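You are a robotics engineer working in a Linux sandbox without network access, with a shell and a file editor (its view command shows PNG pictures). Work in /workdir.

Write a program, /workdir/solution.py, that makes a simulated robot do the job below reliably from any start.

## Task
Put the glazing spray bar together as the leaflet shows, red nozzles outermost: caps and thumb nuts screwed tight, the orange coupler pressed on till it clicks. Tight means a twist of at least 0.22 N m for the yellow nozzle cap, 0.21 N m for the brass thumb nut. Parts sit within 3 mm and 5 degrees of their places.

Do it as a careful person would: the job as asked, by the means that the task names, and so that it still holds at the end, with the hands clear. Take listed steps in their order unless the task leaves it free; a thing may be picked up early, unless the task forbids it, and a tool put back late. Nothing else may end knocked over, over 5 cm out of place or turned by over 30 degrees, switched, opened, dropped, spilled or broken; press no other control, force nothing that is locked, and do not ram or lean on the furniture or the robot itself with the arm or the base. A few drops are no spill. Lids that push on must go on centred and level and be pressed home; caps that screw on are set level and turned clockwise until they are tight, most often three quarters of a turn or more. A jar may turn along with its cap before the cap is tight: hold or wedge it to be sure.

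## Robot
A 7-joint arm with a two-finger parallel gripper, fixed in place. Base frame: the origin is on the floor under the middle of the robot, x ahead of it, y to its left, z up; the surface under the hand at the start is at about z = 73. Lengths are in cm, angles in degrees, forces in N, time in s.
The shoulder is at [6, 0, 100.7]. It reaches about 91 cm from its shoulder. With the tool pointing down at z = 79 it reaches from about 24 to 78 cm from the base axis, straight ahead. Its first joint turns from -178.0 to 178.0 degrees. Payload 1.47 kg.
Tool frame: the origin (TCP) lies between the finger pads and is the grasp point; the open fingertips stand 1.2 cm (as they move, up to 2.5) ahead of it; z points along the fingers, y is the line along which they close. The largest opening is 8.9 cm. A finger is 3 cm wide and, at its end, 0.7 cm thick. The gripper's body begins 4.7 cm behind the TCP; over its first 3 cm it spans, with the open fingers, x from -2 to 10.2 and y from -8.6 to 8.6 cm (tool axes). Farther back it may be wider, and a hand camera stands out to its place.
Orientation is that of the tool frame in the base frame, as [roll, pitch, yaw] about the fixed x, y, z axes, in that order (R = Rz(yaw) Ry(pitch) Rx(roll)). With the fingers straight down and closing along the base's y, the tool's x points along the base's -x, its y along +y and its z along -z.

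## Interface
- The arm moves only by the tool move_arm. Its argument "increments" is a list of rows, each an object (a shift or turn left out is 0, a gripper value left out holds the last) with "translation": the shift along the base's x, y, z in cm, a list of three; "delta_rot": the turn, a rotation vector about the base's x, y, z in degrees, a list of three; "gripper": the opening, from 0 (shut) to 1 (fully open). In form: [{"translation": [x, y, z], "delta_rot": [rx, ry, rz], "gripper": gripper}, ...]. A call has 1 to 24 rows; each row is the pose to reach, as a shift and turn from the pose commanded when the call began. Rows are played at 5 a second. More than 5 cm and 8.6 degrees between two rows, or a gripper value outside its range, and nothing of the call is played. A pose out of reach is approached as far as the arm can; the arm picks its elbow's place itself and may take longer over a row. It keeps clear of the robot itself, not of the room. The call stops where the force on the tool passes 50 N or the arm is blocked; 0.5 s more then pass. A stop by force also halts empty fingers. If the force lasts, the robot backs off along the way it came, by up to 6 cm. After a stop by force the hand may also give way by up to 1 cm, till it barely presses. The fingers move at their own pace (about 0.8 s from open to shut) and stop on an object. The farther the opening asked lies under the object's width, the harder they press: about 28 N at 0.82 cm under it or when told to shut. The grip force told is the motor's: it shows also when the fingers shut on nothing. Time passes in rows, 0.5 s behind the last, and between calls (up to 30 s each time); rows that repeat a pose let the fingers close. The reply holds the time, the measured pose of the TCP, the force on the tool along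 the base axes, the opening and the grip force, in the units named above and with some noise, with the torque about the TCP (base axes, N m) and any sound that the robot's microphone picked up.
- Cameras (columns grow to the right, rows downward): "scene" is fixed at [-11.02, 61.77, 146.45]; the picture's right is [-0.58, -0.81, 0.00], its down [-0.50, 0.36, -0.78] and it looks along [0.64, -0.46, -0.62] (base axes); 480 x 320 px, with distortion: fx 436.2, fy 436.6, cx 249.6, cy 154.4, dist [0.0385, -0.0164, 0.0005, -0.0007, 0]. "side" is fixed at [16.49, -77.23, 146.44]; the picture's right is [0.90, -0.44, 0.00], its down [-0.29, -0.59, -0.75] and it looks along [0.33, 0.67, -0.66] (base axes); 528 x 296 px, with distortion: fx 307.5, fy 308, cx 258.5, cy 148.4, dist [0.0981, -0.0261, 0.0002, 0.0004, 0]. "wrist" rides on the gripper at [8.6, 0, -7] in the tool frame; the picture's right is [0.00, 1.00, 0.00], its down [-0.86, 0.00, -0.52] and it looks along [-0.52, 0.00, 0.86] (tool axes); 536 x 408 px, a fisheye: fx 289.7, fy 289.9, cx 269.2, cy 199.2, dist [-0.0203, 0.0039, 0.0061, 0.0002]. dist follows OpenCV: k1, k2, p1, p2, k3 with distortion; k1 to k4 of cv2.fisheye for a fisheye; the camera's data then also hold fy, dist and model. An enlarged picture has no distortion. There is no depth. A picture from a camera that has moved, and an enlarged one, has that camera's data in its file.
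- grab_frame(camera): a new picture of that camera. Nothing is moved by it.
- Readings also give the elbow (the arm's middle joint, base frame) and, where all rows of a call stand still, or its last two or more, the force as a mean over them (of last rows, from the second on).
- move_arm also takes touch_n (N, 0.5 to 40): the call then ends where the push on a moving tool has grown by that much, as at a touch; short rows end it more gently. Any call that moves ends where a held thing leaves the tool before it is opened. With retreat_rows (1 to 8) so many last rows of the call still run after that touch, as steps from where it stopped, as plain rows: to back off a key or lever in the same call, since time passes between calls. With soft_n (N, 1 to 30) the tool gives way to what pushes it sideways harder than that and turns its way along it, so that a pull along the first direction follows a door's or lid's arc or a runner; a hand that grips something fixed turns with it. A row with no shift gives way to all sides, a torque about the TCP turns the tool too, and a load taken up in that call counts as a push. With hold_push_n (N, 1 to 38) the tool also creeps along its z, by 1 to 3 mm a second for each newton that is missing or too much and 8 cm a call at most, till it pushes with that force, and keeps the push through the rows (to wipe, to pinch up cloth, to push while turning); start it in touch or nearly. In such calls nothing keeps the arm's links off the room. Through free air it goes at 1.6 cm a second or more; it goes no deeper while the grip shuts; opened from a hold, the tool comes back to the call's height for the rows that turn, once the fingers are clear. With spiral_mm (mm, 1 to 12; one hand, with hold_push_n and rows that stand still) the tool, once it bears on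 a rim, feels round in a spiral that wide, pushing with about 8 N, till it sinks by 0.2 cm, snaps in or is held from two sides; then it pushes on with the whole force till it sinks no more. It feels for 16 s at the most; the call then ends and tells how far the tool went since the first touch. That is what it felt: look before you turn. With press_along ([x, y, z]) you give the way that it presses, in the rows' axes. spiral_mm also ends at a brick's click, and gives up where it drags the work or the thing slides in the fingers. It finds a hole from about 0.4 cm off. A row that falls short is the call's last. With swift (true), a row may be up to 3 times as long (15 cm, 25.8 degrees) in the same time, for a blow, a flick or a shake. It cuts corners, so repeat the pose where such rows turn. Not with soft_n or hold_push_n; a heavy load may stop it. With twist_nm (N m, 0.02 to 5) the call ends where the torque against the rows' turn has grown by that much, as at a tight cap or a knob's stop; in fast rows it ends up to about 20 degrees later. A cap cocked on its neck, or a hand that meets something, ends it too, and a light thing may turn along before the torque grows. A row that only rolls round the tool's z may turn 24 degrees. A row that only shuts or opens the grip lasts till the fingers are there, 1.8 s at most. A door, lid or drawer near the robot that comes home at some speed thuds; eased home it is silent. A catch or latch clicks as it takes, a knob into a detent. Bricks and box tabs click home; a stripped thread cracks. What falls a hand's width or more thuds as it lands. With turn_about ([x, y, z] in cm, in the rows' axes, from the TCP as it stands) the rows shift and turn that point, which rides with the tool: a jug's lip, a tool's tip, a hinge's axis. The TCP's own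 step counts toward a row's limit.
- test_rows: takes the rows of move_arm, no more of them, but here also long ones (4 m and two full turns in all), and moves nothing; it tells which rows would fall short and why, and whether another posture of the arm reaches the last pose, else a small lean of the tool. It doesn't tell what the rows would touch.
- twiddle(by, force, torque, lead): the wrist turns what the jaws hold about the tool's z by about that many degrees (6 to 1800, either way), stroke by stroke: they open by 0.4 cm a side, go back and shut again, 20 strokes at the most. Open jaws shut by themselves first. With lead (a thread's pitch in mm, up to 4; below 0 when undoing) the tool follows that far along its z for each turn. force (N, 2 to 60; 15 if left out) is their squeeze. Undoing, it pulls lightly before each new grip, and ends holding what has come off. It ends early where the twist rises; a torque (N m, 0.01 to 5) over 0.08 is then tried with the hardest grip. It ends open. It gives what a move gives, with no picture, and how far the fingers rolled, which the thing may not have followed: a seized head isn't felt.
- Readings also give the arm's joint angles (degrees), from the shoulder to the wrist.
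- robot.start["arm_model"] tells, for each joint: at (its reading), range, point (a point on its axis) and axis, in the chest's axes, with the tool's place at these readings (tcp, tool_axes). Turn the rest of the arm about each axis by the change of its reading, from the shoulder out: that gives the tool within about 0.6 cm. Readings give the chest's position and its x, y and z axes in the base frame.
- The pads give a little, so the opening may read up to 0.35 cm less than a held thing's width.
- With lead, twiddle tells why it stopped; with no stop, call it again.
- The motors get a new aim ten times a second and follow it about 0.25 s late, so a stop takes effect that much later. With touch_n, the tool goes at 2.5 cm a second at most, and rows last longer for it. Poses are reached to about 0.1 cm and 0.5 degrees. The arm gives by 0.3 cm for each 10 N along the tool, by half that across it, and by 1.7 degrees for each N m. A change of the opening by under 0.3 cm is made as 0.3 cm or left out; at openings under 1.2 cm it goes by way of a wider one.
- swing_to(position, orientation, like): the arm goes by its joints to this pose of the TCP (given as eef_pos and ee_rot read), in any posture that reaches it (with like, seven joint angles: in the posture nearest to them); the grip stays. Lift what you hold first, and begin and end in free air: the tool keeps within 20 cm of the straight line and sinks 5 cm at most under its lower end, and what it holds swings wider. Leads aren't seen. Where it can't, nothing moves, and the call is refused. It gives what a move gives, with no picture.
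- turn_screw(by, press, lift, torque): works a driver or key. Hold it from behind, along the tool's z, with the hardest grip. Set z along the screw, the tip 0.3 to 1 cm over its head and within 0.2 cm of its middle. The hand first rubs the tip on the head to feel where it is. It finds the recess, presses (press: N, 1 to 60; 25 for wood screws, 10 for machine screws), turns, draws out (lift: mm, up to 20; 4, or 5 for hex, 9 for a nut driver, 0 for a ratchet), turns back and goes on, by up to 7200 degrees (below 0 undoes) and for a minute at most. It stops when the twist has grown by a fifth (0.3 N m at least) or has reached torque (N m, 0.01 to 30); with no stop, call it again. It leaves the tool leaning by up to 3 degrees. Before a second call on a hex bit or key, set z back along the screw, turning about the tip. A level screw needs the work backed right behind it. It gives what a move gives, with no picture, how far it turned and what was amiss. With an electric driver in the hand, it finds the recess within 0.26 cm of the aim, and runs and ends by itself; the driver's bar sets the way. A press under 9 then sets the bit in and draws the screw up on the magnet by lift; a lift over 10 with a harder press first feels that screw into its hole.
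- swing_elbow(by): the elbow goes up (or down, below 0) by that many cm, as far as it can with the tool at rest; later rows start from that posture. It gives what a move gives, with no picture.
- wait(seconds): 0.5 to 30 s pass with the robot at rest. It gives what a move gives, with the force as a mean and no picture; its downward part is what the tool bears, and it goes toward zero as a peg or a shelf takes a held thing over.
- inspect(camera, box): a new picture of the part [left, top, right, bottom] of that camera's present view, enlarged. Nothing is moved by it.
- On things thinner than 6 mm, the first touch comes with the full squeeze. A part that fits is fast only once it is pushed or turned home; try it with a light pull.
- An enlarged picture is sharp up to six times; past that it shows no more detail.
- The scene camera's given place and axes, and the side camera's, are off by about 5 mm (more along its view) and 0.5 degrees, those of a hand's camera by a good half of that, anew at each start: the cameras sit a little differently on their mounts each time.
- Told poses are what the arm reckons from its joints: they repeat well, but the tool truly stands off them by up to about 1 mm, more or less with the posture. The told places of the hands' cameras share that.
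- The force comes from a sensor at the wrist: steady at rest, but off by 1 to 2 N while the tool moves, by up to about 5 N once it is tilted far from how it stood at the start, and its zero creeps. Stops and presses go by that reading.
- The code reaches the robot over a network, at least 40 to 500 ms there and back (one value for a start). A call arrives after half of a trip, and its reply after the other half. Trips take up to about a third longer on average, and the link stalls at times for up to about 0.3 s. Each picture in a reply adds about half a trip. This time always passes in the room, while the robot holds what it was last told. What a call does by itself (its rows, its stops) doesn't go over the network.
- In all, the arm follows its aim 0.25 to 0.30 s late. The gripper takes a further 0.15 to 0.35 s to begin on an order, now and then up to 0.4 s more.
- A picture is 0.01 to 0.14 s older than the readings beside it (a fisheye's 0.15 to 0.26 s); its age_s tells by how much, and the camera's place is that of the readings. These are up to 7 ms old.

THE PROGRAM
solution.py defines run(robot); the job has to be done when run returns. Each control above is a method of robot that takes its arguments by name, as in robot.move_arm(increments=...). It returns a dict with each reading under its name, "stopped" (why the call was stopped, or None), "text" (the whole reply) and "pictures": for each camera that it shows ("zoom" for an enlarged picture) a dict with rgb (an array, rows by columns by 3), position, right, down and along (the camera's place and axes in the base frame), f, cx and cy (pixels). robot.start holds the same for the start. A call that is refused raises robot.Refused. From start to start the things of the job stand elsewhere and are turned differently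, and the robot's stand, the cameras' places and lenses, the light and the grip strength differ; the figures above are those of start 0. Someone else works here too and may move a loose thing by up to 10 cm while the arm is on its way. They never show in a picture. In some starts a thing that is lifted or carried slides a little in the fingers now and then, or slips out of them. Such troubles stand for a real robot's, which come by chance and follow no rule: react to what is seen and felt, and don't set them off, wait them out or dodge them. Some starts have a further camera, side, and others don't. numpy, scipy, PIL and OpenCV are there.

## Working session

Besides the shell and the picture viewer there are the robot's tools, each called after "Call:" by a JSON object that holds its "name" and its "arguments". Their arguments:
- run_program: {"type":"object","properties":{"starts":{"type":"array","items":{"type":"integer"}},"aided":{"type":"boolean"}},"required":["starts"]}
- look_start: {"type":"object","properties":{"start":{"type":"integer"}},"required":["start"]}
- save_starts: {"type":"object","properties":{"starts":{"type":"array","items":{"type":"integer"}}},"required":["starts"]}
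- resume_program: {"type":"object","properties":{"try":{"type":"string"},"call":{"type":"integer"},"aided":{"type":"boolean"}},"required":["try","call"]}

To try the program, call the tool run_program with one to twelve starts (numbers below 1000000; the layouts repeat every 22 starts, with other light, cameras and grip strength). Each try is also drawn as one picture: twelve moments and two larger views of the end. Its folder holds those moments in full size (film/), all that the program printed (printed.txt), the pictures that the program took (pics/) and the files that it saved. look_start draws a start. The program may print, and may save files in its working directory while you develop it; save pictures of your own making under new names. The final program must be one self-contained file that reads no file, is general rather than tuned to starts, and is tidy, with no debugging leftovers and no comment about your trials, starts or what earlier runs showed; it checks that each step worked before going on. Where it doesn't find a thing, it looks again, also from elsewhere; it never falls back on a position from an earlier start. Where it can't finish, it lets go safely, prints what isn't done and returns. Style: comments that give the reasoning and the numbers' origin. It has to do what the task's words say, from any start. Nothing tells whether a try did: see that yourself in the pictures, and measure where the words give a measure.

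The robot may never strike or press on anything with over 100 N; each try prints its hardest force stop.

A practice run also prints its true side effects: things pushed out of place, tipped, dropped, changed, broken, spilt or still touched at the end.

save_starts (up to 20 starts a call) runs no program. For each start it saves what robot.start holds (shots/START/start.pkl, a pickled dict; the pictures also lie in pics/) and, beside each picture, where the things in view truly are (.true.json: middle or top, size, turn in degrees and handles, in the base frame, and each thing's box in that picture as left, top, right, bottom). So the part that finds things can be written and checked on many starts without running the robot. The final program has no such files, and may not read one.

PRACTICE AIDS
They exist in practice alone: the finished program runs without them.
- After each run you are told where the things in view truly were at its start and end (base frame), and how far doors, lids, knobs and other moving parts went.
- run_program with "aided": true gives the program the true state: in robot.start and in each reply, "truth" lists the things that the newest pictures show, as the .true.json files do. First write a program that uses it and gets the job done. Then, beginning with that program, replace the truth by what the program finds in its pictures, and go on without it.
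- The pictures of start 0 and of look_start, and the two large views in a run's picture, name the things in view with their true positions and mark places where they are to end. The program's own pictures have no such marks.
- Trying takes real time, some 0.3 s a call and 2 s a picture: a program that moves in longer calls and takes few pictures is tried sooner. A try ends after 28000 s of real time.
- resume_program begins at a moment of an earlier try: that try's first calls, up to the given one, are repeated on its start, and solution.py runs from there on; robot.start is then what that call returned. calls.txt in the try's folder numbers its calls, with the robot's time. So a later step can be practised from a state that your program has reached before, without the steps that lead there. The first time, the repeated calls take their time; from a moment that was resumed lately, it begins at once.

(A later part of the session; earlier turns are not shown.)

```bash
cd /workdir && cat src/s6b_survey.py src/s6c_examine.py src/s7_arm.py
```

```text
# ---------------------------------------------------------------- finding things from above

# Colours are told in the plane of log(red/green) and log(blue/green), counted from the table's
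# own colour, which cancels the light's and the camera's cast. Each has a range of directions
# (degrees) and of distances; mixing with the table at a rim changes only the distance. The
# ranges meet half way between the materials' own colours.
COLOURS = {"table": (-180, 180, 0.0, 0.17), "grey": (-5, 55, 0.2, 0.7), "red": (-16, 11, 0.85, 9),
           "orange": (-44, -18, 0.75, 9), "yellow": (-85, -44, 0.4, 9),
           "green": (-178, -115, 0.25, 9), "blue": (65, 140, 0.3, 9)}


def log_colours(view):
    return np.log(cv2.GaussianBlur(view.rgb.astype(np.float32), (0, 0), 0.8) + 6.0)


def table_tone(views):
    """The log colour of the green table, which is the largest green thing in any wide picture."""
    greens = []
    for view in views:
        hue, saturation, value = cv2.split(cv2.cvtColor(view.rgb, cv2.COLOR_RGB2HSV))
        greens.append(log_colours(view)[(hue > 48) & (hue < 92) & (saturation > 35) & (value > 35)])
    greens = np.vstack(greens)
    return np.median(greens, 0) if len(greens) > 200 else np.zeros(3, np.float32)


def colour_masks(view, tone):
    d = log_colours(view) - tone
    red, blue = d[..., 0] - d[..., 1], d[..., 2] - d[..., 1]
    direction, distance = np.degrees(np.arctan2(blue, red)), np.hypot(red, blue)
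    # What is three times darker than the table, as the black fingers are, has no colour to tell.
    lit = d.max(2) > -1.1
    masks = {name: lit & (direction >= a) & (direction <= b) & (distance >= near) & (distance < far)
             for name, (a, b, near, far) in COLOURS.items()}
    # Brass that mirrors the lamp is burnt out to a pale yellow.
    glare = (view.rgb[..., 1] > 190) & (blue < 0.02) & (red > 0.2) & (red < 0.75)
    masks["yellow"] |= glare
    masks["grey"] &= ~glare
    return masks


def find_table(views, z, robot_at):
    """The table as a frame in its middle, x pointing away from the robot, and its half sizes."""
    cell = 0.8
    span = np.arange(-130.0, 130.0, cell)
    grid = np.dstack(np.meshgrid(span, span) + (np.full((len(span),) * 2, z),))
    green = np.zeros(grid.shape[:2], np.uint8)
    for view in views:
        mask = colour_masks(view, table_tone([view]))["table"]
        green |= sample(mask.astype(np.uint8), view.project(grid), True)
    green = cv2.morphologyEx(green, cv2.MORPH_OPEN, np.ones((7, 7), np.uint8))
    # The bar and the leaflet can cut the green in two; gaps of up to 17 cm are bridged.
    green = cv2.morphologyEx(green, cv2.MORPH_CLOSE, cv2.getStructuringElement(cv2.MORPH_ELLIPSE, (21, 21)),
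                             borderType=cv2.BORDER_CONSTANT, borderValue=0)
    count, labels, stats, _ = cv2.connectedComponentsWithStats(green)
    if count < 2:
        raise Setback("the table wasn't found")
    cells = cv2.findNonZero((labels == 1 + stats[1:, 4].argmax()).astype(np.uint8))
    middle, sides, angle = cv2.minAreaRect(cells)
    middle = np.append(span[0] + cell * np.array(middle), z)
    yaw = angle + (0 if sides[0] < sides[1] else 90)
    yaw += 0 if level(yaw) @ (middle - robot_at) > 0 else 180
    return flat(middle, yaw), cell * np.array(sorted(sides)) / 2


def covered(view, clouds, margin):
    """The pixels that these convex clouds of points cover, and margin pixels round them."""
    mask = np.zeros(view.size[::-1], np.uint8)
    for points in clouds:
        cv2.fillConvexPoly(mask, cv2.convexHull(view.project(points).round().astype(np.int32)), 1)
    return cv2.dilate(mask, np.ones((2 * margin + 1,) * 2, np.uint8)) > 0


class Chart:
    """Level slices through the air over the table. Each cell holds the share of the pictures
    that show each colour there; only on a thing's own surface do they all agree.

    sights are pairs of a view and the tool's pose. Fingers, palm (the picture's lowest
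    seventh) and leaflet are left out, and the grey of the known solids.
    """

    # A cell is about 2.5 pixels of a picture from 40 cm; the slices reach over the finished bar.
    CELL = 0.35
    LEVELS = 0.5 + 0.95 * np.arange(11)

    def __init__(self, room, sights, known=(), leaflet=None):
        self.room = room
        x, y = (np.arange(-half, half, self.CELL) for half in room.table_half)
        self.grid = room.table.outer(np.dstack(np.meshgrid(x, y) + (np.zeros((len(y), len(x))),)))
        votes = np.zeros((len(self.LEVELS), len(y), len(x), len(COLOURS) + 1), np.float32)
        for view, tool in sights:
            masks = colour_masks(view, room.tone)
            masks["grey"] &= ~covered(view, [corners(solid) for solid in known], 4)
            counts = ~covered(view, [tool.outer(finger) for finger in finger_points(FULL_OPENING)], 8)
            counts[int(0.85 * len(counts)):] = False
            if leaflet:
                counts &= ~covered(view, [leaflet.outer(LEAFLET_OUTLINE)], 0)
            layers = (np.dstack([*masks.values(), counts]) & counts[..., None]).astype(np.uint8)
            for i, height in enumerate(self.LEVELS):
                points = self.grid + height * UP
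                # Pictures from straight above count most: they are sharpest and hide least.
                way = points - view.camera.p
                weight = (way[..., 2] ** 2 / (way ** 2).sum(2)) ** 3
                votes[i] += sample(layers, view.project(points), True) * weight[..., None]
        self.shares = {name: votes[..., i] / (votes[..., -1] + 0.01) for i, name in enumerate(COLOURS)}
        self.things = (votes[..., -1] - votes[..., 0]) / (votes[..., -1] + 0.01)

    def slice_at(self, height):
        return int(np.abs(self.LEVELS - height).argmin())

    def match(self, layer, template, size, yaws, allowed=True):
        """The frame, on an allowed cell, in which the template fits best, and by how much its
        inside beats its surroundings. template(points) gives (height, inside, surroundings)
        for each slice."""
        span = np.arange(-int(size / self.CELL), int(size / self.CELL) + 1) * self.CELL
        points = np.dstack(np.meshgrid(span, span) + (np.zeros((len(span),) * 2),))
        slices = [(layer[self.slice_at(height)], np.float32(inside / inside.sum() - around / around.sum()))
                  for height, inside, around in template(points)]
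        best = -1.0, None
        for yaw in yaws:
            spin = cv2.getRotationMatrix2D((len(span) // 2,) * 2, -yaw, 1.0)
            merit = allowed * sum(cv2.filter2D(image, -1, cv2.warpAffine(kernel, spin, kernel.shape),
                                               borderType=cv2.BORDER_CONSTANT) for image, kernel in slices)
            if merit.max() / len(slices) > best[0]:
                place = self.grid[np.unravel_index(merit.argmax(), merit.shape)]
                best = merit.max() / len(slices), flat(place, self.room.table.yaw + yaw)
        return best

    def match_solids(self, layer, solids, heights, size, yaws, allowed):
        """Match the solids' sections at these heights, each against a seam of 1.5 cm round it."""
        def template(points):
            for height in heights:
                tops = distances((points + (height - 0.2) * UP).reshape(-1, 3), solids) < 0
                inside = tops.reshape(points.shape[:2])
                away = cv2.distanceTransform((~inside).astype(np.uint8), cv2.DIST_L2, 3) * self.CELL
                yield height, inside, (away > 0.3) & (away < 1.8)

        return self.match(layer, template, size, yaws, allowed)

    def leaflet(self):
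        """Only the sheet's lower edge and the ends of it are sharp on the chart."""
        def template(points):
            x, y = points[..., 0], np.abs(points[..., 1])
            inside = (x > 0) & (x < 4) & (y < LEAFLET_HALF)
            yield 0.5, inside, (np.abs(x) < 3) & (y < LEAFLET_HALF + 5) & ~inside

        return self.match(self.shares["grey"], template, 27, np.arange(-70, 71, 2))

    def bar(self):
        middle = Pose([-14.0, 0, 0])
        solids = bar_solids(middle) + [solid for seat in self.room.seats if seat.done
                                       for solid in Part(seat.kind, middle * seat.home).solids()]
        merit, frame = self.match_solids(self.things, solids, (4.3, HOUSING_TOP), 20,
                                         np.arange(0, 360, 2), self.room.on_table(self.grid, 6))
        return merit, frame * middle

    def tray(self):
        return self.match_solids(self.shares["grey"], tray_solids(Pose(np.zeros(3))), (TRAY_TOP,), 14,
                                 np.arange(0, 180, 3), self.room.on_table(self.grid, 4))

    def cover(self):
        """The wall and the leaflet's back are grey too; the cover is sought within the arm's reach."""
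        room, cells = self.room, self.grid.reshape(-1, 3)
        allowed = (room.on_table(cells, 2) & (np.linalg.norm(cells - room.shoulder, axis=1) < 95)
                   & (distances(cells + UP, room.tall_solids()) > 0))
        return self.match_solids(self.shares["grey"], plate_solids(Pose(np.zeros(3)), 0, 0.5), (0.5,),
                                 10, np.arange(0, 180, 4), allowed.reshape(self.grid.shape[:2]))

    def spots(self):
        """(merit, kind, place) of each patch that may be a loose part, the plainest first.
        Little merit is asked, as a wrong patch costs only a close look."""
        room, found = self.room, []
        for kind in (FILTER, STRAINER, RED, GREEN, CAP, COUPLER):
            inner, outer = (gaussian_filter(self.shares[kind.colour], (0, width, width))
                            for width in np.array([0.6, 1.8]) * kind.radius / self.CELL)
            # The rims of other things look grey too, so grey has to stand out more.
            merit = inner - 2 * outer if kind is FILTER else inner - outer
            for i, row, column in np.argwhere((merit == maximum_filter(merit, (1, 5, 5))) & (merit > 0.12)):
                place = self.grid[row, column] + self.LEVELS[i] * UP
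                borne = self.LEVELS[i] < room.support(place) + 3.5
                # Along the table's edge the floor makes faint patches.
                plain = merit[i, row, column] > 0.3 or room.on_table(place, 2.5)
                if borne and plain and distances(place[None], room.tall_solids()) > 0:
                    found.append((merit[i, row, column], kind, place))
        kept = []
        for merit, kind, place in sorted(found, key=lambda spot: -spot[0]):
            for more, sort, other in kept:
                # A patch also shows, fainter, aslant over and under the part.
                aslant = abs(place[2] - other[2]) if kind is sort and merit < 0.8 * more else 0.0
                if across(place, other) < (2.0 + aslant if kind in (sort, FILTER) else 1.5):
                    break
            else:
                kept.append((merit, kind, place))
        return kept


# ---------------------------------------------------------------- a close look at one part

def colour_share(view, masks, kind, pose):
    """How much of the part's widest band has the part's colour in the picture."""
    band = circle(0.85 * kind.radius, kind.band[1] - 0.15)[0]
    if kind is COVER:
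        band = segment([0, -5, 0.5], [0, 5, 0.5])[0]
    return sample(masks[kind.colour].astype(np.uint8), view.project(pose.outer(band)), True).mean()


def patch_middle(view, mask, part):
    """The middle of the patch of colour nearest to where the part is believed to be."""
    uv, pixels = view.project(part.middle), np.argwhere(mask)[:, ::-1]
    size = (max(part.kind.radius, part.kind.height / 2) + 0.8) * view.scale(part.middle)
    for _ in range(4):
        near = pixels[np.linalg.norm(pixels - uv, axis=1) < size]
        uv = near.mean(0) if len(near) > 100 else uv
    return uv


def lies(kind, view, uv, ground, tilts, step=15):
    """The ways in which a part of this kind may lie on the ground with its middle at this pixel."""
    for tilt in tilts:
        # Only the cover isn't round. On edge, it lies on one of its slanting sides.
        spins = (0,) if kind is not COVER else (-15, 15) if tilt > 30 else range(0, 180, 12)
        for yaw, spin in product(range(0, 360, 360 if tilt in (0, 180) else step), spins):
            axes = turn(UP * yaw) @ turn([0, tilt, 0]) @ turn(UP * spin)
            half = axes[:, 2] * kind.height / 2
            yield Pose(view.on_level(uv, ground + kind.foot_height(tilt) + half[2]) - half, axes)


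def hangs(kind, place, top):
    """The two ways in which a part may hang in a hole of the tray or the bar (1.5 cm wide)."""
    wide = kind.shape.hull[kind.shape.hull[:, 0] > 0.75, 1]
    return [Pose([*place[:2], top - wide.min()]), Pose([*place[:2], top + wide.max()], turn([0, 180, 0]))]


class CloseLook:
    """The search in one enlarged picture for what a loose part is and how it lies.
    A guess is (kind, pose); a finding is (pose, merit, kind)."""

    def __init__(self, view, part, room):
        self.view, self.part, self.room = view, part, room
        self.masks, self.big = colour_masks(view, room.tone), part.kind is COVER
        self.kinds = (CAP, NUT) if part.kind.colour == "yellow" else (part.kind,)
        # The many guesses are first tried where the part is some 50 pixels wide.
        self.small = view.shrunk(min(1.0, (9.0 if self.big else 20.0) / view.scale(part.middle)))
        # The cover's plate looks the same with the boss on its other side.
        self.faces = [Pose(np.zeros(3))] + self.big * [Pose(Plated.THICK * UP, turn([0, 180, 0]))]

    def edge_on(self, pose):
        """Seen within 17 degrees of that, the cover's plate would fit any straight edge."""
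        return self.big and abs(pose.axis @ unit(pose.p - self.view.camera.p)) < 0.3

    def settle(self, kind, guess, view, reaches, free):
        """Fit a guess. Unless it is free to lean, the part keeps about the tilt that was guessed."""
        raised = guess.p[2] > self.room.z + kind.foot_height(guess.tilt) + 0.4
        spread = [2, 2, 0.6 if raised else 0.15, 4, 4, 8 if 5 < guess.tilt < 175 else 0]
        if free:
            spread[3:], reaches = [12, 12, 12], (reaches[0] + 4, reaches[0] + 2) + reaches
        pose, merit = refine(view, kind.shape, guess, spread, reaches=reaches)
        if self.big and (self.edge_on(pose) or self.room.sunk_in(Part(kind, pose))):
            merit = 0.0
        # Shade and glare may take the colour from half of a part, but not from more.
        return pose, merit * min(1.0, 0.3 + 1.5 * colour_share(self.view, self.masks, kind, pose)), kind

    def best(self, guesses, tried, kept, free=False):
        """All guesses are slid onto the edges, so many are tried on the small picture, and so
        many are kept for the large one."""
        free, reach = free or self.big, 3.5 if self.big else 1.7
        slid = [(*slide(self.small, kind.shape, guess, reach), kind) for kind, guess in guesses]
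        slid.sort(key=lambda found: self.edge_on(found[0]) - found[1])
        coarse = [self.settle(kind, pose, self.small, (5, 5, 3, 3, 2) if free else (5, 3, 2), free)
                  for pose, _, kind in slid[:tried]]
        coarse.sort(key=lambda found: -found[1])
        return best_of(self.settle(kind, pose, self.view, (7, 5, 3, 2, 2), free)
                       for pose, _, kind in coarse[:kept])

    def at_rest(self, uv, tops):
        """The best of the ways in which the part lies by itself, on the table or on these tops."""
        view, z = self.view, self.room.z
        # The cover may have come down on other parts, or on the studs.
        grounds = tops | {z, max(tops) + 1.8 * self.big}
        guesses = [(kind, pose) for kind in self.kinds for ground in grounds
                   for pose in lies(kind, view, uv, ground, kind.rests)]
        if not self.big:
            holes = [(kind, pose) for kind in self.kinds for pose in hangs(kind, self.part.middle, max(tops))]
            return self.best(guesses + holes * int(max(tops) > z), 15, 5)
        # It is long enough to lean from the table onto the bar, or from the bar onto the flange.
        guesses += [(COVER, pose) for over in (1.5, 5.0)
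                    for pose in lies(COVER, view, uv, z + over, (20,), 60)]
        found = self.best(guesses, 42, 14)
        for _ in range(2):
            # Each fit takes it only some 10 degrees from its guess.
            leaning = [(COVER, found[0] * face * Pose(np.zeros(3), turn([x, y, 0])))
                       for face, x, y in product(self.faces, (-18, 0, 18), (-18, 0, 18))]
            found = best_of([found, self.best(leaning, 18, 8)])
        return found

    def finding(self):
        """The part is sought as it is believed to lie, then in its usual ways, then in any way."""
        view, part, room = self.view, self.part, self.room
        found = self.best([(kind, part.pose * face) for kind in self.kinds for face in self.faces], 2, 2)
        if found[1] > SURE + 0.1:
            return found
        uv = view.project(part.middle)
        # The bar is grey too, and would draw a grey patch aside.
        if part.kind.colour != "grey":
            uv = patch_middle(view, self.masks[part.kind.colour], part)
        tops = {room.z + room.support(part.middle + off * level(angle))
                for off in (0, 1) for angle in (0, 90, 180, 270)}
        usual = self.at_rest(uv, tops)
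        found = usual if usual[1] > found[1] + 0.03 else found
        if self.big or not 0.25 < found[1] < SURE:
            return found
        # It may lean on something, or be half sunk in a hole. Among so many guesses a wrong one
        # can do fairly well, so only a sure fit counts.
        guesses = [(kind, pose) for kind in self.kinds
                   for pose in lies(kind, view, uv, max(*tops, room.z + 0.5), range(10, 180, 20), 30)]
        other = self.best(guesses, len(guesses), 12, True)
        return other if other[1] > SURE else found


# ---------------------------------------------------------------- driving the arm

class Setback(Exception):
    """A step didn't go as it should. The caller looks again and has another go."""


class NoWay(Setback):
    """The arm can't get to a pose, and hasn't moved into trouble."""


class Arm:
    """The robot's calls, with the newest readings kept at hand. held is the part in the fingers,
    hold its pose in the tool frame, and mount the hand camera's."""

    def __init__(self, robot, room, kinematics):
        self.robot, self.room, self.kinematics = robot, room, kinematics
        self.held = self.hold = self.held_width = None
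        self.read(robot.start)
        self.lens = robot.start["pictures"]["wrist"]
        self.mount = self.told_mount = self.pose.inverse() * View(self.lens).camera

    def read(self, reply):
        axes = Rotation.from_euler("xyz", reply["ee_rot"], degrees=True).as_matrix()
        self.pose = Pose(reply["eef_pos"], axes)
        self.joints = np.array(reply["joint angles"], float)
        self.opening, self.squeeze = reply["grip_width"], reply["grip_force"]
        self.force = np.array(reply["force"], float)
        self.torque = np.array(reply["wrist_torque"], float)
        self.stopped, self.text = reply.get("stopped"), reply.get("text", "")
        self.still = False
        # The pads give by up to 0.35 cm; fingers that are closer than that have lost the part.
        if self.held and self.opening < self.held_width - 0.5:
            name, self.held = self.held.kind.name, None
            raise Setback(f"the {name} slipped out of the fingers")

    def rest(self):
        """The arm creeps on for a moment after a move, and pictures lag the readings."""
        if not self.still:
            self.read(self.robot.wait(seconds=0.5))
            self.still = True

    def frame(self):
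        self.rest()
        picture = self.robot.grab_frame(camera="wrist")["pictures"]["wrist"]
        return View(picture, self.pose * self.mount)

    def zoom(self, point, radius):
        """An enlarged picture that takes in this radius round the point. A box under 84 pixels
        wide would be enlarged over six times, which shows no more."""
        self.rest()
        wide = View(self.lens, self.pose * self.mount)
        half = int(np.clip(radius * wide.scale(point), 42, 200))
        middle = np.clip(wide.project(point).round(), half, wide.size - half).astype(int)
        box = np.r_[middle - half, middle + half].tolist()
        return View(self.robot.inspect(camera="wrist", box=box)["pictures"]["zoom"], wide.camera)

    def sees(self, point, pose):
        return self.room.in_sight(point, (pose * self.mount).p)

    def rows(self, rows, **guards):
        self.read(self.robot.move_arm(increments=rows, **guards))

    def line(self, goal, step=2.0, **guards):
        """Straight to the goal in rows of step cm and 6 degrees (8.6 are allowed), or longer ones
        where 24 aren't enough. Tells whether it got there without a stop."""
        shift, spin = goal.p - self.pose.p, turn_vector(goal.R @ self.pose.R.T)
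        count = int(min(24, max(np.linalg.norm(shift) / step, np.linalg.norm(spin) / 6) + 1))
        self.rows([{"translation": (shift * share).tolist(), "delta_rot": (spin * share).tolist()}
                   for share in np.arange(1, count + 1) / count], **guards)
        return not self.stopped

    def grip(self, opening):
        self.rows([{"gripper": float(np.clip(opening / FULL_OPENING, 0, 1))}] * 2)

    def open_to(self, opening):
        """The robot makes no change of under 3 mm."""
        if abs(self.opening - opening) > 0.25:
            self.grip(opening)

    def outline(self, opening):
        """Points of the hand and of what it holds, in the tool frame."""
        points = hand_points(opening)
        if self.held:
            kind = self.held.kind
            length = STUD_SPAN + 1.2 if kind is COVER else kind.radius
            box = lattice((-kind.radius, kind.radius), (-length, length), (0, kind.height), 1.3)
            points = np.vstack([points, self.hold.outer(box)])
        return points

    def links_gap(self, joints):
        """How far wrist and forearm keep from the table and from tall things."""
        tool, joint_at, _ = self.kinematics.forward(joints)
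        flange, wrist, elbow = tool.at(-19), joint_at[5], joint_at[3]
        links = np.vstack([np.linspace(flange, wrist, 3), np.linspace(wrist, elbow, 6)])
        gap = min(distances(links, self.room.tall_solids()).min(), links[:, 2].min() - self.room.z)
        return gap - ARM_RADIUS

    def gap(self, joints, outline, solids):
        """How far the arm in this posture keeps from the solids and from the table."""
        hand = self.kinematics.forward(joints)[0].outer(outline)
        return min(distances(hand, solids).min(), hand[:, 2].min() - self.room.z, self.links_gap(joints))

    def stations(self, pose):
        """Waypoints that lead from this pose up over the bar, and in from the leaflet. Out of a
        deep lean the joints' way dips towards the table, so that is undone bit by bit.
        From 18 cm up a held part passes the bar, and at 36 the hand passes the leaflet."""
        bearing, reach = self.kinematics.bearing(pose.p), across(pose.p, self.kinematics.shoulder)
        straight = hand_axes(bearing + self.kinematics.roll(pose))
        for share in (0.2, 0.5) if pose.tilt < 150 else ():
            yield Pose(pose.p + 14 * share * UP, turn(share * turn_vector(straight @ pose.R.T)) @ pose.R)
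        for height, draw_in, axes in ((18, 0, pose.R), (22, 0, pose.R), (19, 9, pose.R),
                                      (22, 18, straight), (36, 14, straight)):
            place = self.kinematics.shoulder + level(bearing) * max(reach - draw_in, min(reach, 34))
            place[2] = self.room.z + height
            # A part that slips on the way has to land on the table.
            if not self.held or not draw_in or self.room.on_table(place, 4):
                yield Pose(place, axes)

    def route(self, goal, joints):
        """The shortest chain of waypoints whose joint moves keep 1.8 cm clear, or nearly as clear
        as their own ends. A stop counts as 8 cm of way; moves are checked only once they are picked."""
        solids, outline = self.room.solids(), self.outline(self.opening)
        nodes = [(self.pose, self.joints), (goal, joints)]
        for pose in (*self.stations(self.pose), *self.stations(goal)):
            posture = self.kinematics.solve(pose, 3)
            if posture is not None:
                nodes.append((pose, posture))
        postures = np.array([node[1] for node in nodes])
        gaps = [self.gap(posture, outline, solids) for posture in postures[:2]] + [9] * len(nodes)
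        # cm that the hand's far points go for a degree of each joint
        travel = (np.abs(postures[:, None] - postures) * [1.0, 1.0, 0.6, 0.8, 0.4, 0.5, 0.2]).max(2)
        cost, checked = travel + 8.0, set()
        while True:
            before = shortest_path(cost, return_predecessors=True, indices=0)[1]
            if before[1] < 0:
                return None
            stops = [1]
            while stops[0]:
                stops.insert(0, before[stops[0]])
            for a, b in zip(stops, stops[1:]):
                if (a, b) not in checked:
                    checked.add((a, b))
                    need = min(1.8, gaps[a] - 0.3, gaps[b] - 0.3)
                    way = np.linspace(postures[a], postures[b], int(travel[a, b] / 2) + 3)[1:]
                    if any(self.gap(posture, outline, solids) < need for posture in way):
                        cost[a, b] = 0
                        break
            else:
                return [nodes[i] for i in stops[1:]]

    def travel(self, goal, leeway=0.0):
        """Through free air to the goal, where the arm has to keep this gap."""
        joints = self.kinematics.solve(goal, 3)
        fine = joints is not None and self.gap(joints, self.outline(self.opening), self.room.solids()) > leeway
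        route = fine and self.route(goal, joints)
        if fine and not route and self.pose.tilt < 165:
            # Out of a deep lean the joints' way dips towards the table; a straight way doesn't.
            self.line(Pose(self.pose.p + 6 * UP, swing(self.pose.axis, -UP) @ self.pose.R), touch_n=8)
            route = self.route(goal, joints)
        if not route:
            raise NoWay("no free way for the arm")
        for pose, posture in route:
            try:
                self.swing_to(pose, posture)
            except NoWay:
                # The robot turns down a wide swing close over the table, but takes it in pieces.
                for piece in np.linspace(self.joints, posture, 5)[1:-1]:
                    self.swing_to(self.kinematics.forward(piece)[0], piece)
                self.swing_to(pose, posture)

    def swing_to(self, pose, posture):
        angles = Rotation.from_matrix(pose.R).as_euler("xyz", degrees=True)
        try:
            self.read(self.robot.swing_to(position=pose.p.tolist(), orientation=angles.tolist(),
                                          like=posture.tolist()))
        except self.robot.Refused:
            raise NoWay("the arm refused a move") from None
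        if np.linalg.norm(self.pose.p - pose.p) > 1.0:
            raise Setback("the arm was stopped on its way")
```

```bash
cd /workdir && cat src/s8_plan.py; sed -n 1,200p src/s9_job.py
```

```text
# ---------------------------------------------------------------- choosing grasps and places

# A finger is 3 cm wide.
PAD_HALF = 1.5
# Leaning farther, the camera (32 degrees) or the hand's body (-62) would meet the table.
LEANS = range(-62, 33, 2)
ALL_ROUND = list(product(range(0, 360, 15), (0, -15, 15, -30, 30, -45, -60)))


def backed_off(pose, share=1.0):
    """The pose from which the hand looks at a part and closes in on it: 5.5 cm back, where the
    fingertips are over the tallest loose part."""
    return pose.shifted(share * (2.5 * UP - 3.0 * pose.axis))


class Grasp:
    """The tool's pose round a part of this width. Unless the part can go straight to its
    seat, it is put down again with the hand at lean_after, from drop cm over the table.
    Width 0 stands for shut fingers. Merits count as cm of room round the hand."""

    def __init__(self, pose, width, merit=0.0, lean_after=None, drop=0.0):
        self.pose, self.width, self.merit = pose, width, merit
        self.lean_after, self.drop = lean_after, drop
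        # 5 mm a side covers the error of a close look, and leaves room for the neighbours.
        self.opening = width + 1.1 if width else 0.0

    def resembles(self, other):
        return np.linalg.norm(self.pose.p - other.pose.p) < 1.5 and turn_between(self.pose, other.pose) < 35


def corner_grasp(place, axes, lean, width):
    """The pose of a leaning hand whose pads reach round the point 9 mm over place with
    their lower corners, so that the point is as far from the tip as from the side."""
    side = np.sign(lean)
    corner = place + 0.9 * side * np.tan(np.radians(45 - abs(lean))) * level(heading(axes[:, 0]))
    return Pose(corner - axes @ [PAD_HALF * side, 0, fingertip(width)], axes)


def upright_grasps(part, lean):
    """Along the part's axis, or leaning, which adds reach and needs less room."""
    kind, width = part.kind, 2 * part.kind.girth
    for yaw in range(0, 360, 15):
        axes = swing(UP, part.pose.axis) @ hand_axes(yaw, lean)
        pose = corner_grasp(part.pose.at(kind.tips), axes, lean, width)
        # With the fingers along the cover's length, the camera sees both of its holes.
        merit = 0.5 * abs(axes[:, 1] @ part.pose.R[:, 1]) if kind is COVER else 0.0
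        yield Grasp(pose, width, merit, lean or None)


def turning_grasps(part, rest):
    """Across a toppled part, such that a change of the hand's lean brings it to the tilt rest."""
    kind, pose, width = part.kind, part.pose, 2 * part.kind.radius
    change = pose.tilt - rest
    if pose.tilt > 168:
        ways = [(yaw, side) for yaw in range(0, 360, 30) for side in (1, -1)]
    else:
        ways = [(heading(pose.axis), 1), (heading(pose.axis) + 180, -1)]
    # Where the part meets the pad: along its band, across the pad, and back from the tip.
    low, high = kind.band[0] + 0.15, kind.band[1] - 0.15
    along, x, depth = (a.ravel() for a in np.meshgrid(
        np.linspace(low, high, 5), np.linspace(-1.15, 1.15, 24), np.linspace(0.25, 1.0, 7)))

    def corner_height(lean, tilt):
        sine, cosine = np.sin(np.radians(lean)), np.cos(np.radians(lean))
        return (kind.foot_height(tilt) + along * np.cos(np.radians(tilt))
                - PAD_HALF * abs(sine) + x * sine - depth * cosine)

    for yaw, side in ways:
        for lean in LEANS[::1 if change > 75 else 3]:
            after = lean - side * change
            if not LEANS[0] <= after <= LEANS[-1]:
                continue
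            drop = np.maximum(0.25 - corner_height(after, rest), 0)
            # The deeper in the pad the better; the pad's corner keeps 2.5 mm over the table.
            merit = np.minimum(depth, PAD_HALF - np.abs(x)) - drop - 0.1 * np.abs(along - (low + high) / 2)
            # A part that is to stand may fall no more than 3 mm; one that is to lie, 15.
            merit[(corner_height(lean, pose.tilt) < 0.25) | (drop > (0.3 if rest < 60 else 1.5))] = -9
            axes = hand_axes(yaw, lean)
            if kind is COVER:
                # The pads have to stay over its plate.
                ax, _, az = pose.axis @ axes
                merit[(along - PAD_HALF * abs(ax) - x * ax + depth * az < 0.65) | (az > 0)] = -9
            i = merit.argmax()
            if merit[i] > -9:
                tool = Pose(pose.at(along[i]) - axes @ [x[i], 0, fingertip(width) - depth[i]], axes)
                yield Grasp(tool, width, merit[i] - 0.004 * (abs(lean) + abs(after)), after, drop[i])


def pinching_grasps(part):
    """From any side and with any bit of the pads, to fetch a part from a tight place. The pads
    go just so low that, less a rim of 3 mm, they span what lies between them to within 1.5 mm."""
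    skin = part.skin - part.middle
    for yaw, lean in ALL_ROUND:
        axes = hand_axes(yaw, lean)
        x, y, z = (skin @ axes)[np.argsort(skin @ axes[:, 2])].T
        # Squeezed aslant, the part turns in the fingers.
        slant = abs(np.sin(2 * np.radians(angle_between(axes[:, 1], part.pose.axis))))
        for aside in (0.0, -0.6, 0.6, -1.2, 1.2):
            between, well_in = (np.abs(x - aside) < PAD_HALF - rim for rim in (0.0, 0.3))
            spanned = np.maximum.accumulate(y[well_in]) - np.minimum.accumulate(y[well_in])
            depths = z[well_in][spanned > np.ptp(y[between]) - 0.15]
            if len(depths) and np.ptp(y) < FULL_OPENING - 1.5:
                place = [aside, (y.min() + y.max()) / 2, depths[0] + 0.5 - fingertip(np.ptp(y))]
                merit = -0.01 * abs(lean) - 0.2 * abs(aside) - 0.4 * slant * (1 + abs(aside))
                yield Grasp(Pose(part.middle + axes @ place, axes), np.ptp(y), merit, lean)


def pressing_grasps(part):
    """With the shut fingertips on the part's top, to drag it to where the fingers go round it."""
    top = part.skin[part.skin[:, 2] > part.skin[:, 2].max() - 0.03].mean(0)
    for yaw, lean in ALL_ROUND:
        axes = hand_axes(yaw, lean)
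        for x, y in product([PAD_HALF * np.sign(lean)] if lean else (0.0, -1.1, 1.1), (0.0, -0.4, 0.4)):
            pose = Pose(top - axes @ [x, y, fingertip(0)], axes)
            yield Grasp(pose, 0.0, -0.01 * abs(lean) - 0.2 * abs(x) - 0.5 * abs(y))


class Planner:
    """Picks, among possible poses of the hand, those that the arm reaches with room to spare."""

    def __init__(self, arm):
        self.arm, self.room, self.kinematics = arm, arm.room, arm.kinematics
        self.setbacks, self.failed = 0, []

    def whim(self, angle):
        """A cost that grows with each setback and then points another way, by the golden angle,
        so that no choice is made twice."""
        return 0.12 * min(self.setbacks, 4) * (1 + np.cos(np.radians(angle - 137.5 * self.setbacks)))

    def leeway(self, pose, outline, solids, need=0.0):
        """The least gap on the way in to this pose, up to 1.2 cm; -1 if it isn't over need."""
        gap = 1.2 if pose.outer(outline)[:, 2].min() > self.room.z + 0.1 else -1.0
        for share in (0, 0.25, 0.55, 1):
            if gap > need:
                gap = min(gap, distances(backed_off(pose, share).outer(outline), solids).min())
        for share in (1, 0):
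            joints = self.kinematics.solve(backed_off(pose, share)) if gap > need else None
            gap = -1.0 if joints is None else min(gap, self.arm.links_gap(joints))
        return gap if gap > need else -1.0

    def effort(self, pose):
        """A small cost for rolling the hand far, and for ending near the wrist's limit."""
        roll = self.kinematics.roll(pose)
        return (0.0015 * abs(roll - self.kinematics.roll(self.arm.pose)) + 0.001 * max(abs(roll) - 120, 0)
                + self.whim(pose.yaw))

    def best_grasp(self, grasps, part, need):
        """The roomiest and easiest of these grasps that isn't like one that has failed."""
        solids = [solid for solid in self.room.solids([part]) if distances(part.middle[None], [solid]) < 22]
        best = -9.0, None
        for grasp in grasps:
            merit = grasp.merit - self.effort(grasp.pose)
            if merit + 1.2 < best[0] or any(map(grasp.resembles, self.failed)):
                continue
            # Where it is tight, the fingers open less wide.
            for narrower in (0.0, 0.55) if grasp.width else (0.0,):
                opening = grasp.opening - narrower
                gap = self.leeway(grasp.pose, hand_points(opening), solids, need)
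                if gap > need and gap + merit - narrower > best[0]:
                    best = gap + merit - narrower, copy(grasp)
                    best[1].opening = opening
                if gap > 0.1:
                    break
        return best[1]

    def gaining_grasp(self, part, need=0.1):
        """A grasp with which the part goes to its seat, or is put down more upright."""
        if part.pose.tilt < 30:
            return self.best_grasp(upright_grasps(part, 0), part, need)
        for rest in part.kind.rests:
            if rest < part.pose.tilt - 25:
                grasp = self.best_grasp(turning_grasps(part, rest), part, need)
                if grasp:
                    return grasp
        return None

    def fetching_grasp(self, part, need=0.1):
        """A grasp that just moves the part, as it lies, to where there is more room."""
        if part.pose.tilt < 30:
            families = [chain(*(upright_grasps(part, lean) for lean in leans))
                        for leans in ((-12, 12), (-20, 20), (-28, 28), (-38, 32), (-48,), (-58,))]
        else:
            families = [turning_grasps(part, part.pose.tilt)]
        families.append(pinching_grasps(part))
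        return next(filter(None, (self.best_grasp(family, part, need) for family in families)), None)

    def grasp(self, part, need=0.1):
        return self.gaining_grasp(part, need) or self.fetching_grasp(part, need)

    def pressing_grasp(self, part):
        """A grasp to drag the part with, unless it may be standing in a hole."""
        if part.pose.tilt < 30 and self.room.support(part.middle):
            return None
        return self.best_grasp(pressing_grasps(part), part, 0.1)

    def drag(self, part):
        """The level shift that takes the pressed part into the open and keeps the hand clear."""
        solids, hand = self.room.solids([part]), self.arm.pose.outer(hand_points(0))
        # A part that lies on something doesn't count that as in its way.
        skin = part.skin[part.skin[:, 2] > part.skin[:, 2].min() + 0.6][::4]

        def merit(shift):
            gaps = [min(distances(skin + share * shift, solids).min(), 2.0)
                    + 3 * min(distances(hand + share * shift, solids).min(), 0.3) for share in (0.2, 0.5, 1)]
            return sum(gaps) - 9 * (not self.room.on_table(part.middle + shift, 4))

        return max((4.0 * level(angle) for angle in range(0, 360, 15)), key=merit)

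    def viewpoint(self, point, roll=None):
        """A pose from which the camera has a close and steep view of the point."""
        solids, outline = self.room.solids(), self.arm.outline(self.arm.opening)
        bearing = self.kinematics.bearing(point)
        roll = self.kinematics.roll(self.arm.pose) if roll is None else roll
        # What going farther off and leaning cost, as degrees that the hand's roll is off the wish.
        distances_off, leans = {8: 0, 13: 75, 20: 200}, {0: 0, -20: 60, 20: 90, -38: 100}
        for distance, lean, turned in sorted(product(distances_off, leans, range(-150, 151, 30)), key=lambda way: (
                distances_off[way[0]] + leans[way[1]] + abs(way[2] - roll))):
            axes = hand_axes(bearing + turned, lean)
            pose = Pose(point - axes @ [2, 0, distance], axes)
            joints = self.kinematics.solve(pose) if self.arm.sees(point, pose) else None
            if joints is not None and self.arm.gap(joints, outline, solids) > 2:
                return pose
        raise NoWay("no place to look from")

    def free_spots(self, near):
        """Bare places on the table, the roomiest and nearest first. From 38 to 62 cm off the first
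        joint the hand can lean every way, and 9 cm from the edge nothing topples off."""
        room = self.room
        x, y = room.table_half - 9
        spots = room.table.outer(lattice((-x, x), (-y, y), (0, 0), 3.0))
        reach = np.linalg.norm((spots - room.shoulder)[:, :2], axis=1)
        spots = spots[(reach > 38) & (reach < 62)]
        gaps = distances(spots + UP, room.solids())
        merit = np.minimum(gaps, 8) - 0.05 * np.linalg.norm(spots - near, axis=1)
        kept = []
        for i in np.argsort(5 * self.whim(9 * spots[:, 0] + 7 * spots[:, 1]) - merit):
            if gaps[i] > 3 and all(across(spots[i], spot) > 6 for spot in kept):
                kept.append(spots[i])
        return kept[:12]

    def put_down(self, lean, drop):
        """The tool's pose that sets the held part on the table, ready for its next grasp."""
        arm, kind = self.arm, self.arm.held.kind
        solids, outline, second_best = self.room.solids(), hand_points(arm.opening + 1.1), None
        for spot in self.free_spots(arm.pose.p):
            poses = []
            for yaw in range(0, 360, 20):
                part = Pose(np.zeros(3), hand_axes(yaw, lean)) * arm.hold
                shift = spot - part.at(kind.height / 2)
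                shift[2] = spot[2] + drop + kind.foot_height(part.tilt) - part.p[2]
                pose = Pose(shift, hand_axes(yaw, lean))
                # A fingertip that would be the lowest thing lets the part fall that much farther.
                poses.append(pose.shifted(UP * max(0, spot[2] + 0.2 - pose.outer(outline)[:, 2].min())))
            for pose in sorted(poses, key=self.effort):
                if self.leeway(pose, outline, solids, 1.0) > 0:
                    second_best = second_best or pose
                    if self.gaining_grasp(Part(kind, pose * arm.hold)):
                        return pose
        if not second_best:
            raise Setback("no free place on the table")
        return second_best

    def free_rolls(self, point, opening):
        """The longest run of rolls in which the hand, fingers down at point, is clear."""
        bearing, runs = self.kinematics.bearing(point), [[]]
        for roll in range(-135, 136, 15):
            pose = Pose(point, hand_axes(bearing + roll))
            if self.leeway(pose, hand_points(opening), self.room.tall_solids(), 0.8) > 0:
                runs[-1].append(roll)
            else:
                runs.append([])
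        run = max(runs, key=len)
        if len(run) < 3:
            raise Setback("no room for the hand at the bar")
        return run


# ---------------------------------------------------------------- the job

# The task gives the table's height roughly; it is felt exactly before anything is touched.
TABLE_ABOUT = 73.0
# The task asks for 0.22 and 0.21 N m. The pads slip from about 0.4 on.
TIGHT = 0.30
# A cap takes three turns and a nut six; nine are allowed. A row may turn by 8.6 degrees.
MOST_TURNING, ROW_TURN = 9 * 360, 8.4
# A part that binds within so many degrees has crossed its thread.
COCKED = 540
# So many setbacks in a row on one part, and the job is given up.
PATIENCE = 12
# Some five goes for each of the 17 parts, in case they keep undoing one another.
MOST_GOES = 80


class Job:
    """The steps of the job. Each raises Setback where its own check fails."""

    def __init__(self, robot):
        self.kinematics = Kinematics(robot.start)
        self.room = Room(self.kinematics.shoulder)
        self.arm = Arm(robot, self.room, self.kinematics)
        self.planner = Planner(self.arm)
        self.sights, self.surveys = [], 0
        self.calibrated = self.bar_measured = False
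        # Where a part was sought in vain, and the grasp that the held part was taken with.
        self.misses, self.grasp = [], None

    # ------------------------------------------------------------ looking

    def sweep(self):
        """Pictures from over the table, there and back with the hand turned round, so that all is
        seen from two sides. Each new sweep takes another line."""
        arm, room = self.arm, self.room
        inset, height, shift = ((20, 36, 0), (34, 33, 9), (12, 31, -9))[self.surveys % 3]
        self.surveys += 1
        if arm.opening < FULL_OPENING - 0.3:
            arm.travel(self.planner.viewpoint(np.append(arm.pose.p[:2], room.z + 16)))
            arm.grip(FULL_OPENING)
        side = 1 if self.kinematics.roll(arm.pose) > 0 else -1
        stops = shift + np.linspace(-1, 1, 4) * (room.table_half[1] - 23)
        stops = stops[::1 if room.table.inner(arm.pose.p)[1] < 0 else -1]
        self.sights = []
        for way in (1, -1):
            for y in stops[::way]:
                place = room.table.outer([inset - room.table_half[0], y, height])
                # This high, the hand points straight down from 33 to 56 cm off the first joint.
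                reach = across(place, room.shoulder)
                place += level(self.kinematics.bearing(place)) * (np.clip(reach, 33, 56) - reach)
                with suppress(NoWay):
                    arm.travel(Pose(place, hand_axes(room.table.yaw + 90 * side * way)))
                    self.sights.append((arm.frame(), arm.pose))
        if len(self.sights) < 4:
            raise Setback("the table couldn't be looked over")

    def read_sweep(self):
        """Find the big things first, then the small ones on what is left of the pictures.
        A perfect match has merit 1. The bar makes do with less, as parts stand close by it."""
        room = self.room
        for view, tool in self.sights:
            view.camera = tool * self.arm.mount
        room.tone = table_tone([view for view, _ in self.sights])
        chart = Chart(room, self.sights)
        leaflet_merit, leaflet = chart.leaflet()
        tray_merit, tray = chart.tray()
        bar_merit, bar = chart.bar()
        room.leaflet = leaflet if leaflet_merit > 0.55 else room.leaflet
        room.tray = tray if tray_merit > 0.55 else room.tray
        if bar_merit < 0.35:
            raise Setback("the bar wasn't found")
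        if not room.bar or across(bar.p, room.bar.p) > 1 or abs(wrap(bar.yaw - room.bar.yaw)) > 3:
            room.bar, self.bar_measured = bar, False
        known = room.low_solids() + [solid for part in room.fitted for solid in part.solids()]
        room.loose = []
        if not any(part.kind is COVER for part in room.fitted):
            merit, cover = Chart(room, self.sights, known, room.leaflet).cover()
            # On its edge it fills only a third of its flat outline.
            if merit > 0.25:
                room.loose.append(Part(COVER, cover, False))
                known += room.loose[0].solids()
        spots = Chart(room, self.sights, known, room.leaflet).spots()
        # Places that came to nothing before are tried later.
        spots.sort(key=lambda spot: -spot[0] * 0.6 ** sum(across(spot[2], miss) < 2 for miss in self.misses))
        room.loose += [room.guess(kind, place) for _, kind, place in spots]
        room.forget_fitted()

    def feel_table(self):
        """Touch a bare place, with 2 N, just over what the force reading is off by in a move."""
        arm, room = self.arm, self.room
        spots = self.planner.free_spots(room.bar.p)
        if not spots:
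            raise Setback("no free place on the table")
        roll = np.clip(self.kinematics.roll(arm.pose), -120, 120)
        arm.travel(Pose(spots[0] + 7 * UP, hand_axes(self.kinematics.bearing(spots[0]) + roll)))
        arm.grip(2.0)
        arm.line(arm.pose.shifted(-3 * UP), touch_n=3)
        if not arm.stopped and arm.line(arm.pose.shifted(-3.5 * UP), 0.2, touch_n=2):
            raise Setback("the table wasn't felt")
        arm.rest()
        rise = UP * (arm.pose.p[2] - fingertip(arm.opening) - room.z)
        arm.line(arm.pose.shifted(6 * UP))
        arm.grip(FULL_OPENING)
        room.table, room.bar = room.table.shifted(rise), room.bar.shifted(rise)

    def calibrate(self):
        """Correct the hand camera's told place: seen from many sides, the black seal ring on the
        housing has to stay in one place, at its known height. Each look betters the next one's aim."""
        arm, room = self.arm, self.room
        ring, sights = room.bar * Pose(HOUSING_TOP * UP), []
        side = 1 if self.kinematics.roll(arm.pose) > 0 else -1

        def mount(x):
            return arm.told_mount * Pose(x[:3], turn(x[3:6]))

        def misfit(x):
            """Over what each may be off by: a look by 0.4 mm, the felt height by 0.7 mm, and the
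            told camera by 3 mm across its view, by more along it, and by 0.3 degrees."""
            scatter = np.ravel([(tool * mount(x)).outer(seen) - x[6:] for tool, seen in sights])
            return np.r_[scatter / 0.04, (x[8] - room.z - HOUSING_TOP) / 0.07,
                         x[:6] / [0.3, 0.3, 0.7, 0.3, 0.3, 0.3]]

        best = np.r_[np.zeros(6), ring.p]
        # The hand's roll and lean, and where the ring then is in the tool frame.
        for roll, lean, place in ((140, 0, (3, 0, 16)), (140, 0, (0, 0, 7)), (140, 0, (7, 0, 7)),
                                  (140, 0, (2, 7, 7)), (140, 0, (2, -7, 7)), (90, -25, (0, 0, 7)),
                                  (90, 20, (0, 0, 8)), (45, 0, (0, 0, 7)), (-45, 0, (0, 0, 7)),
                                  (-140, 0, (0, 0, 7))):
            axes = hand_axes(self.kinematics.bearing(ring.p) + roll * side, lean)
            with suppress(NoWay):
                arm.travel(Pose(ring.p - axes @ place, axes), 1.5)
                view = arm.zoom(ring.p, 3.2 if sights else 5.0)
                # A wrong range makes the ring the wrong size; a fit mends 4 mm of that.
                guesses = [ring.shifted(off * view.camera.axis) for off in np.linspace(-2.5, 2.5, 11)]
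                found, merit = best_of(fit(view, HOUSING, guess, 1.2 if sights else 2.7, rise=0.6)
                                       for guess in guesses)
                if merit > (SEEN + SURE) / 2:
                    sights.append((arm.pose, view.camera.inner(found.p)))
                    best = least_squares(misfit, best).x
                    arm.mount, ring = mount(best), Pose(best[6:])
        if len(sights) < 5 or np.abs(misfit(best)).max() > 6:
            arm.mount = arm.told_mount
            raise Setback("the housing's ring wasn't seen well enough")
        room.bar = Pose(np.append(best[6:8], room.z), room.bar.R)
        self.calibrated = True

    def measure_bar(self):
        """The bar's exact place and heading, from whatever is topmost at its two ends."""
        room, ends = self.room, []
        for x in (0.0, PORTS_ALONG[-1]):
            stack = [seat for seat in room.seats if across(seat.home.p, [x, 0]) < 1]
            fitted = [seat for seat in stack if seat.done and seat.kind is not FILTER]
            shape = fitted[-1].kind.mark if fitted else stack[0].mark
            pose = room.bar * (fitted[-1].home if fitted else stack[0].mark_at)
            self.arm.travel(self.planner.viewpoint(pose.at(shape.height)))
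            view = self.arm.zoom(pose.at(shape.height / 2), shape.radius + 2.2)
            found, merit = fit(view, shape, pose, 1.8, screens=self.screens(pose))
            if merit < SEEN and not self.bar_measured:
                raise Setback("the bar isn't as expected")
            # A fallen part may hide the end, and a difference within the parts' play is no
            # sign of a move either.
            play = 0.35 if fitted and fitted[-1].kind in (STRAINER, RED, GREEN) else 0.15
            same = self.bar_measured and (merit < SEEN or across(found.p, pose.p) < play)
            ends.append(pose.p if same else found.p)
        if abs(across(*ends) - PORTS_ALONG[-1]) > 0.4:
            raise Setback("the bar isn't as expected")
        room.bar = flat(np.append(ends[0][:2], room.z), heading(ends[1] - ends[0]))
        self.bar_measured = True

    def screens(self, pose):
        """The parts that may hide from the camera some of what has this pose."""
        screens = [(part.kind.shape, part.pose) for part in self.room.fitted
                   if across(part.pose.p, pose.p) < 7 and part.middle[2] > pose.p[2]
                   and np.linalg.norm(part.pose.p - pose.p) > 0.3]
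        if self.arm.held:
            screens.append((self.arm.held.kind.shape, self.arm.pose * self.arm.hold))
        return screens

    def survey(self):
        """Find out afresh where everything is."""
        room, robot = self.room, self.arm.robot
        if not room.table:
            views = [View(robot.grab_frame(camera=name)["pictures"][name]) for name in robot.start["pictures"]]
            room.table, room.table_half = find_table(views, TABLE_ABOUT, room.shoulder)
        self.sweep()
        if not self.calibrated:
            views = [view for view, _ in self.sights]
            room.table, room.table_half = find_table(views, room.z, room.shoulder)
            self.read_sweep()
            self.feel_table()
            self.calibrate()
        self.read_sweep()
        self.measure_bar()
        kind = room.next_seat.kind
        if self.planner.setbacks % 4 == 3 and kind.colour == "grey":
            # Grey on grey, a part that fell on or beside the housing doesn't show on the chart.
            for x, y in product((0, -3.4, 3.4), (-1.7, 1.7, -5.1, 5.1)):
                if self.look_at(room.guess(kind, room.bar.outer([x, y, HOUSING_TOP])), (0,)):
```

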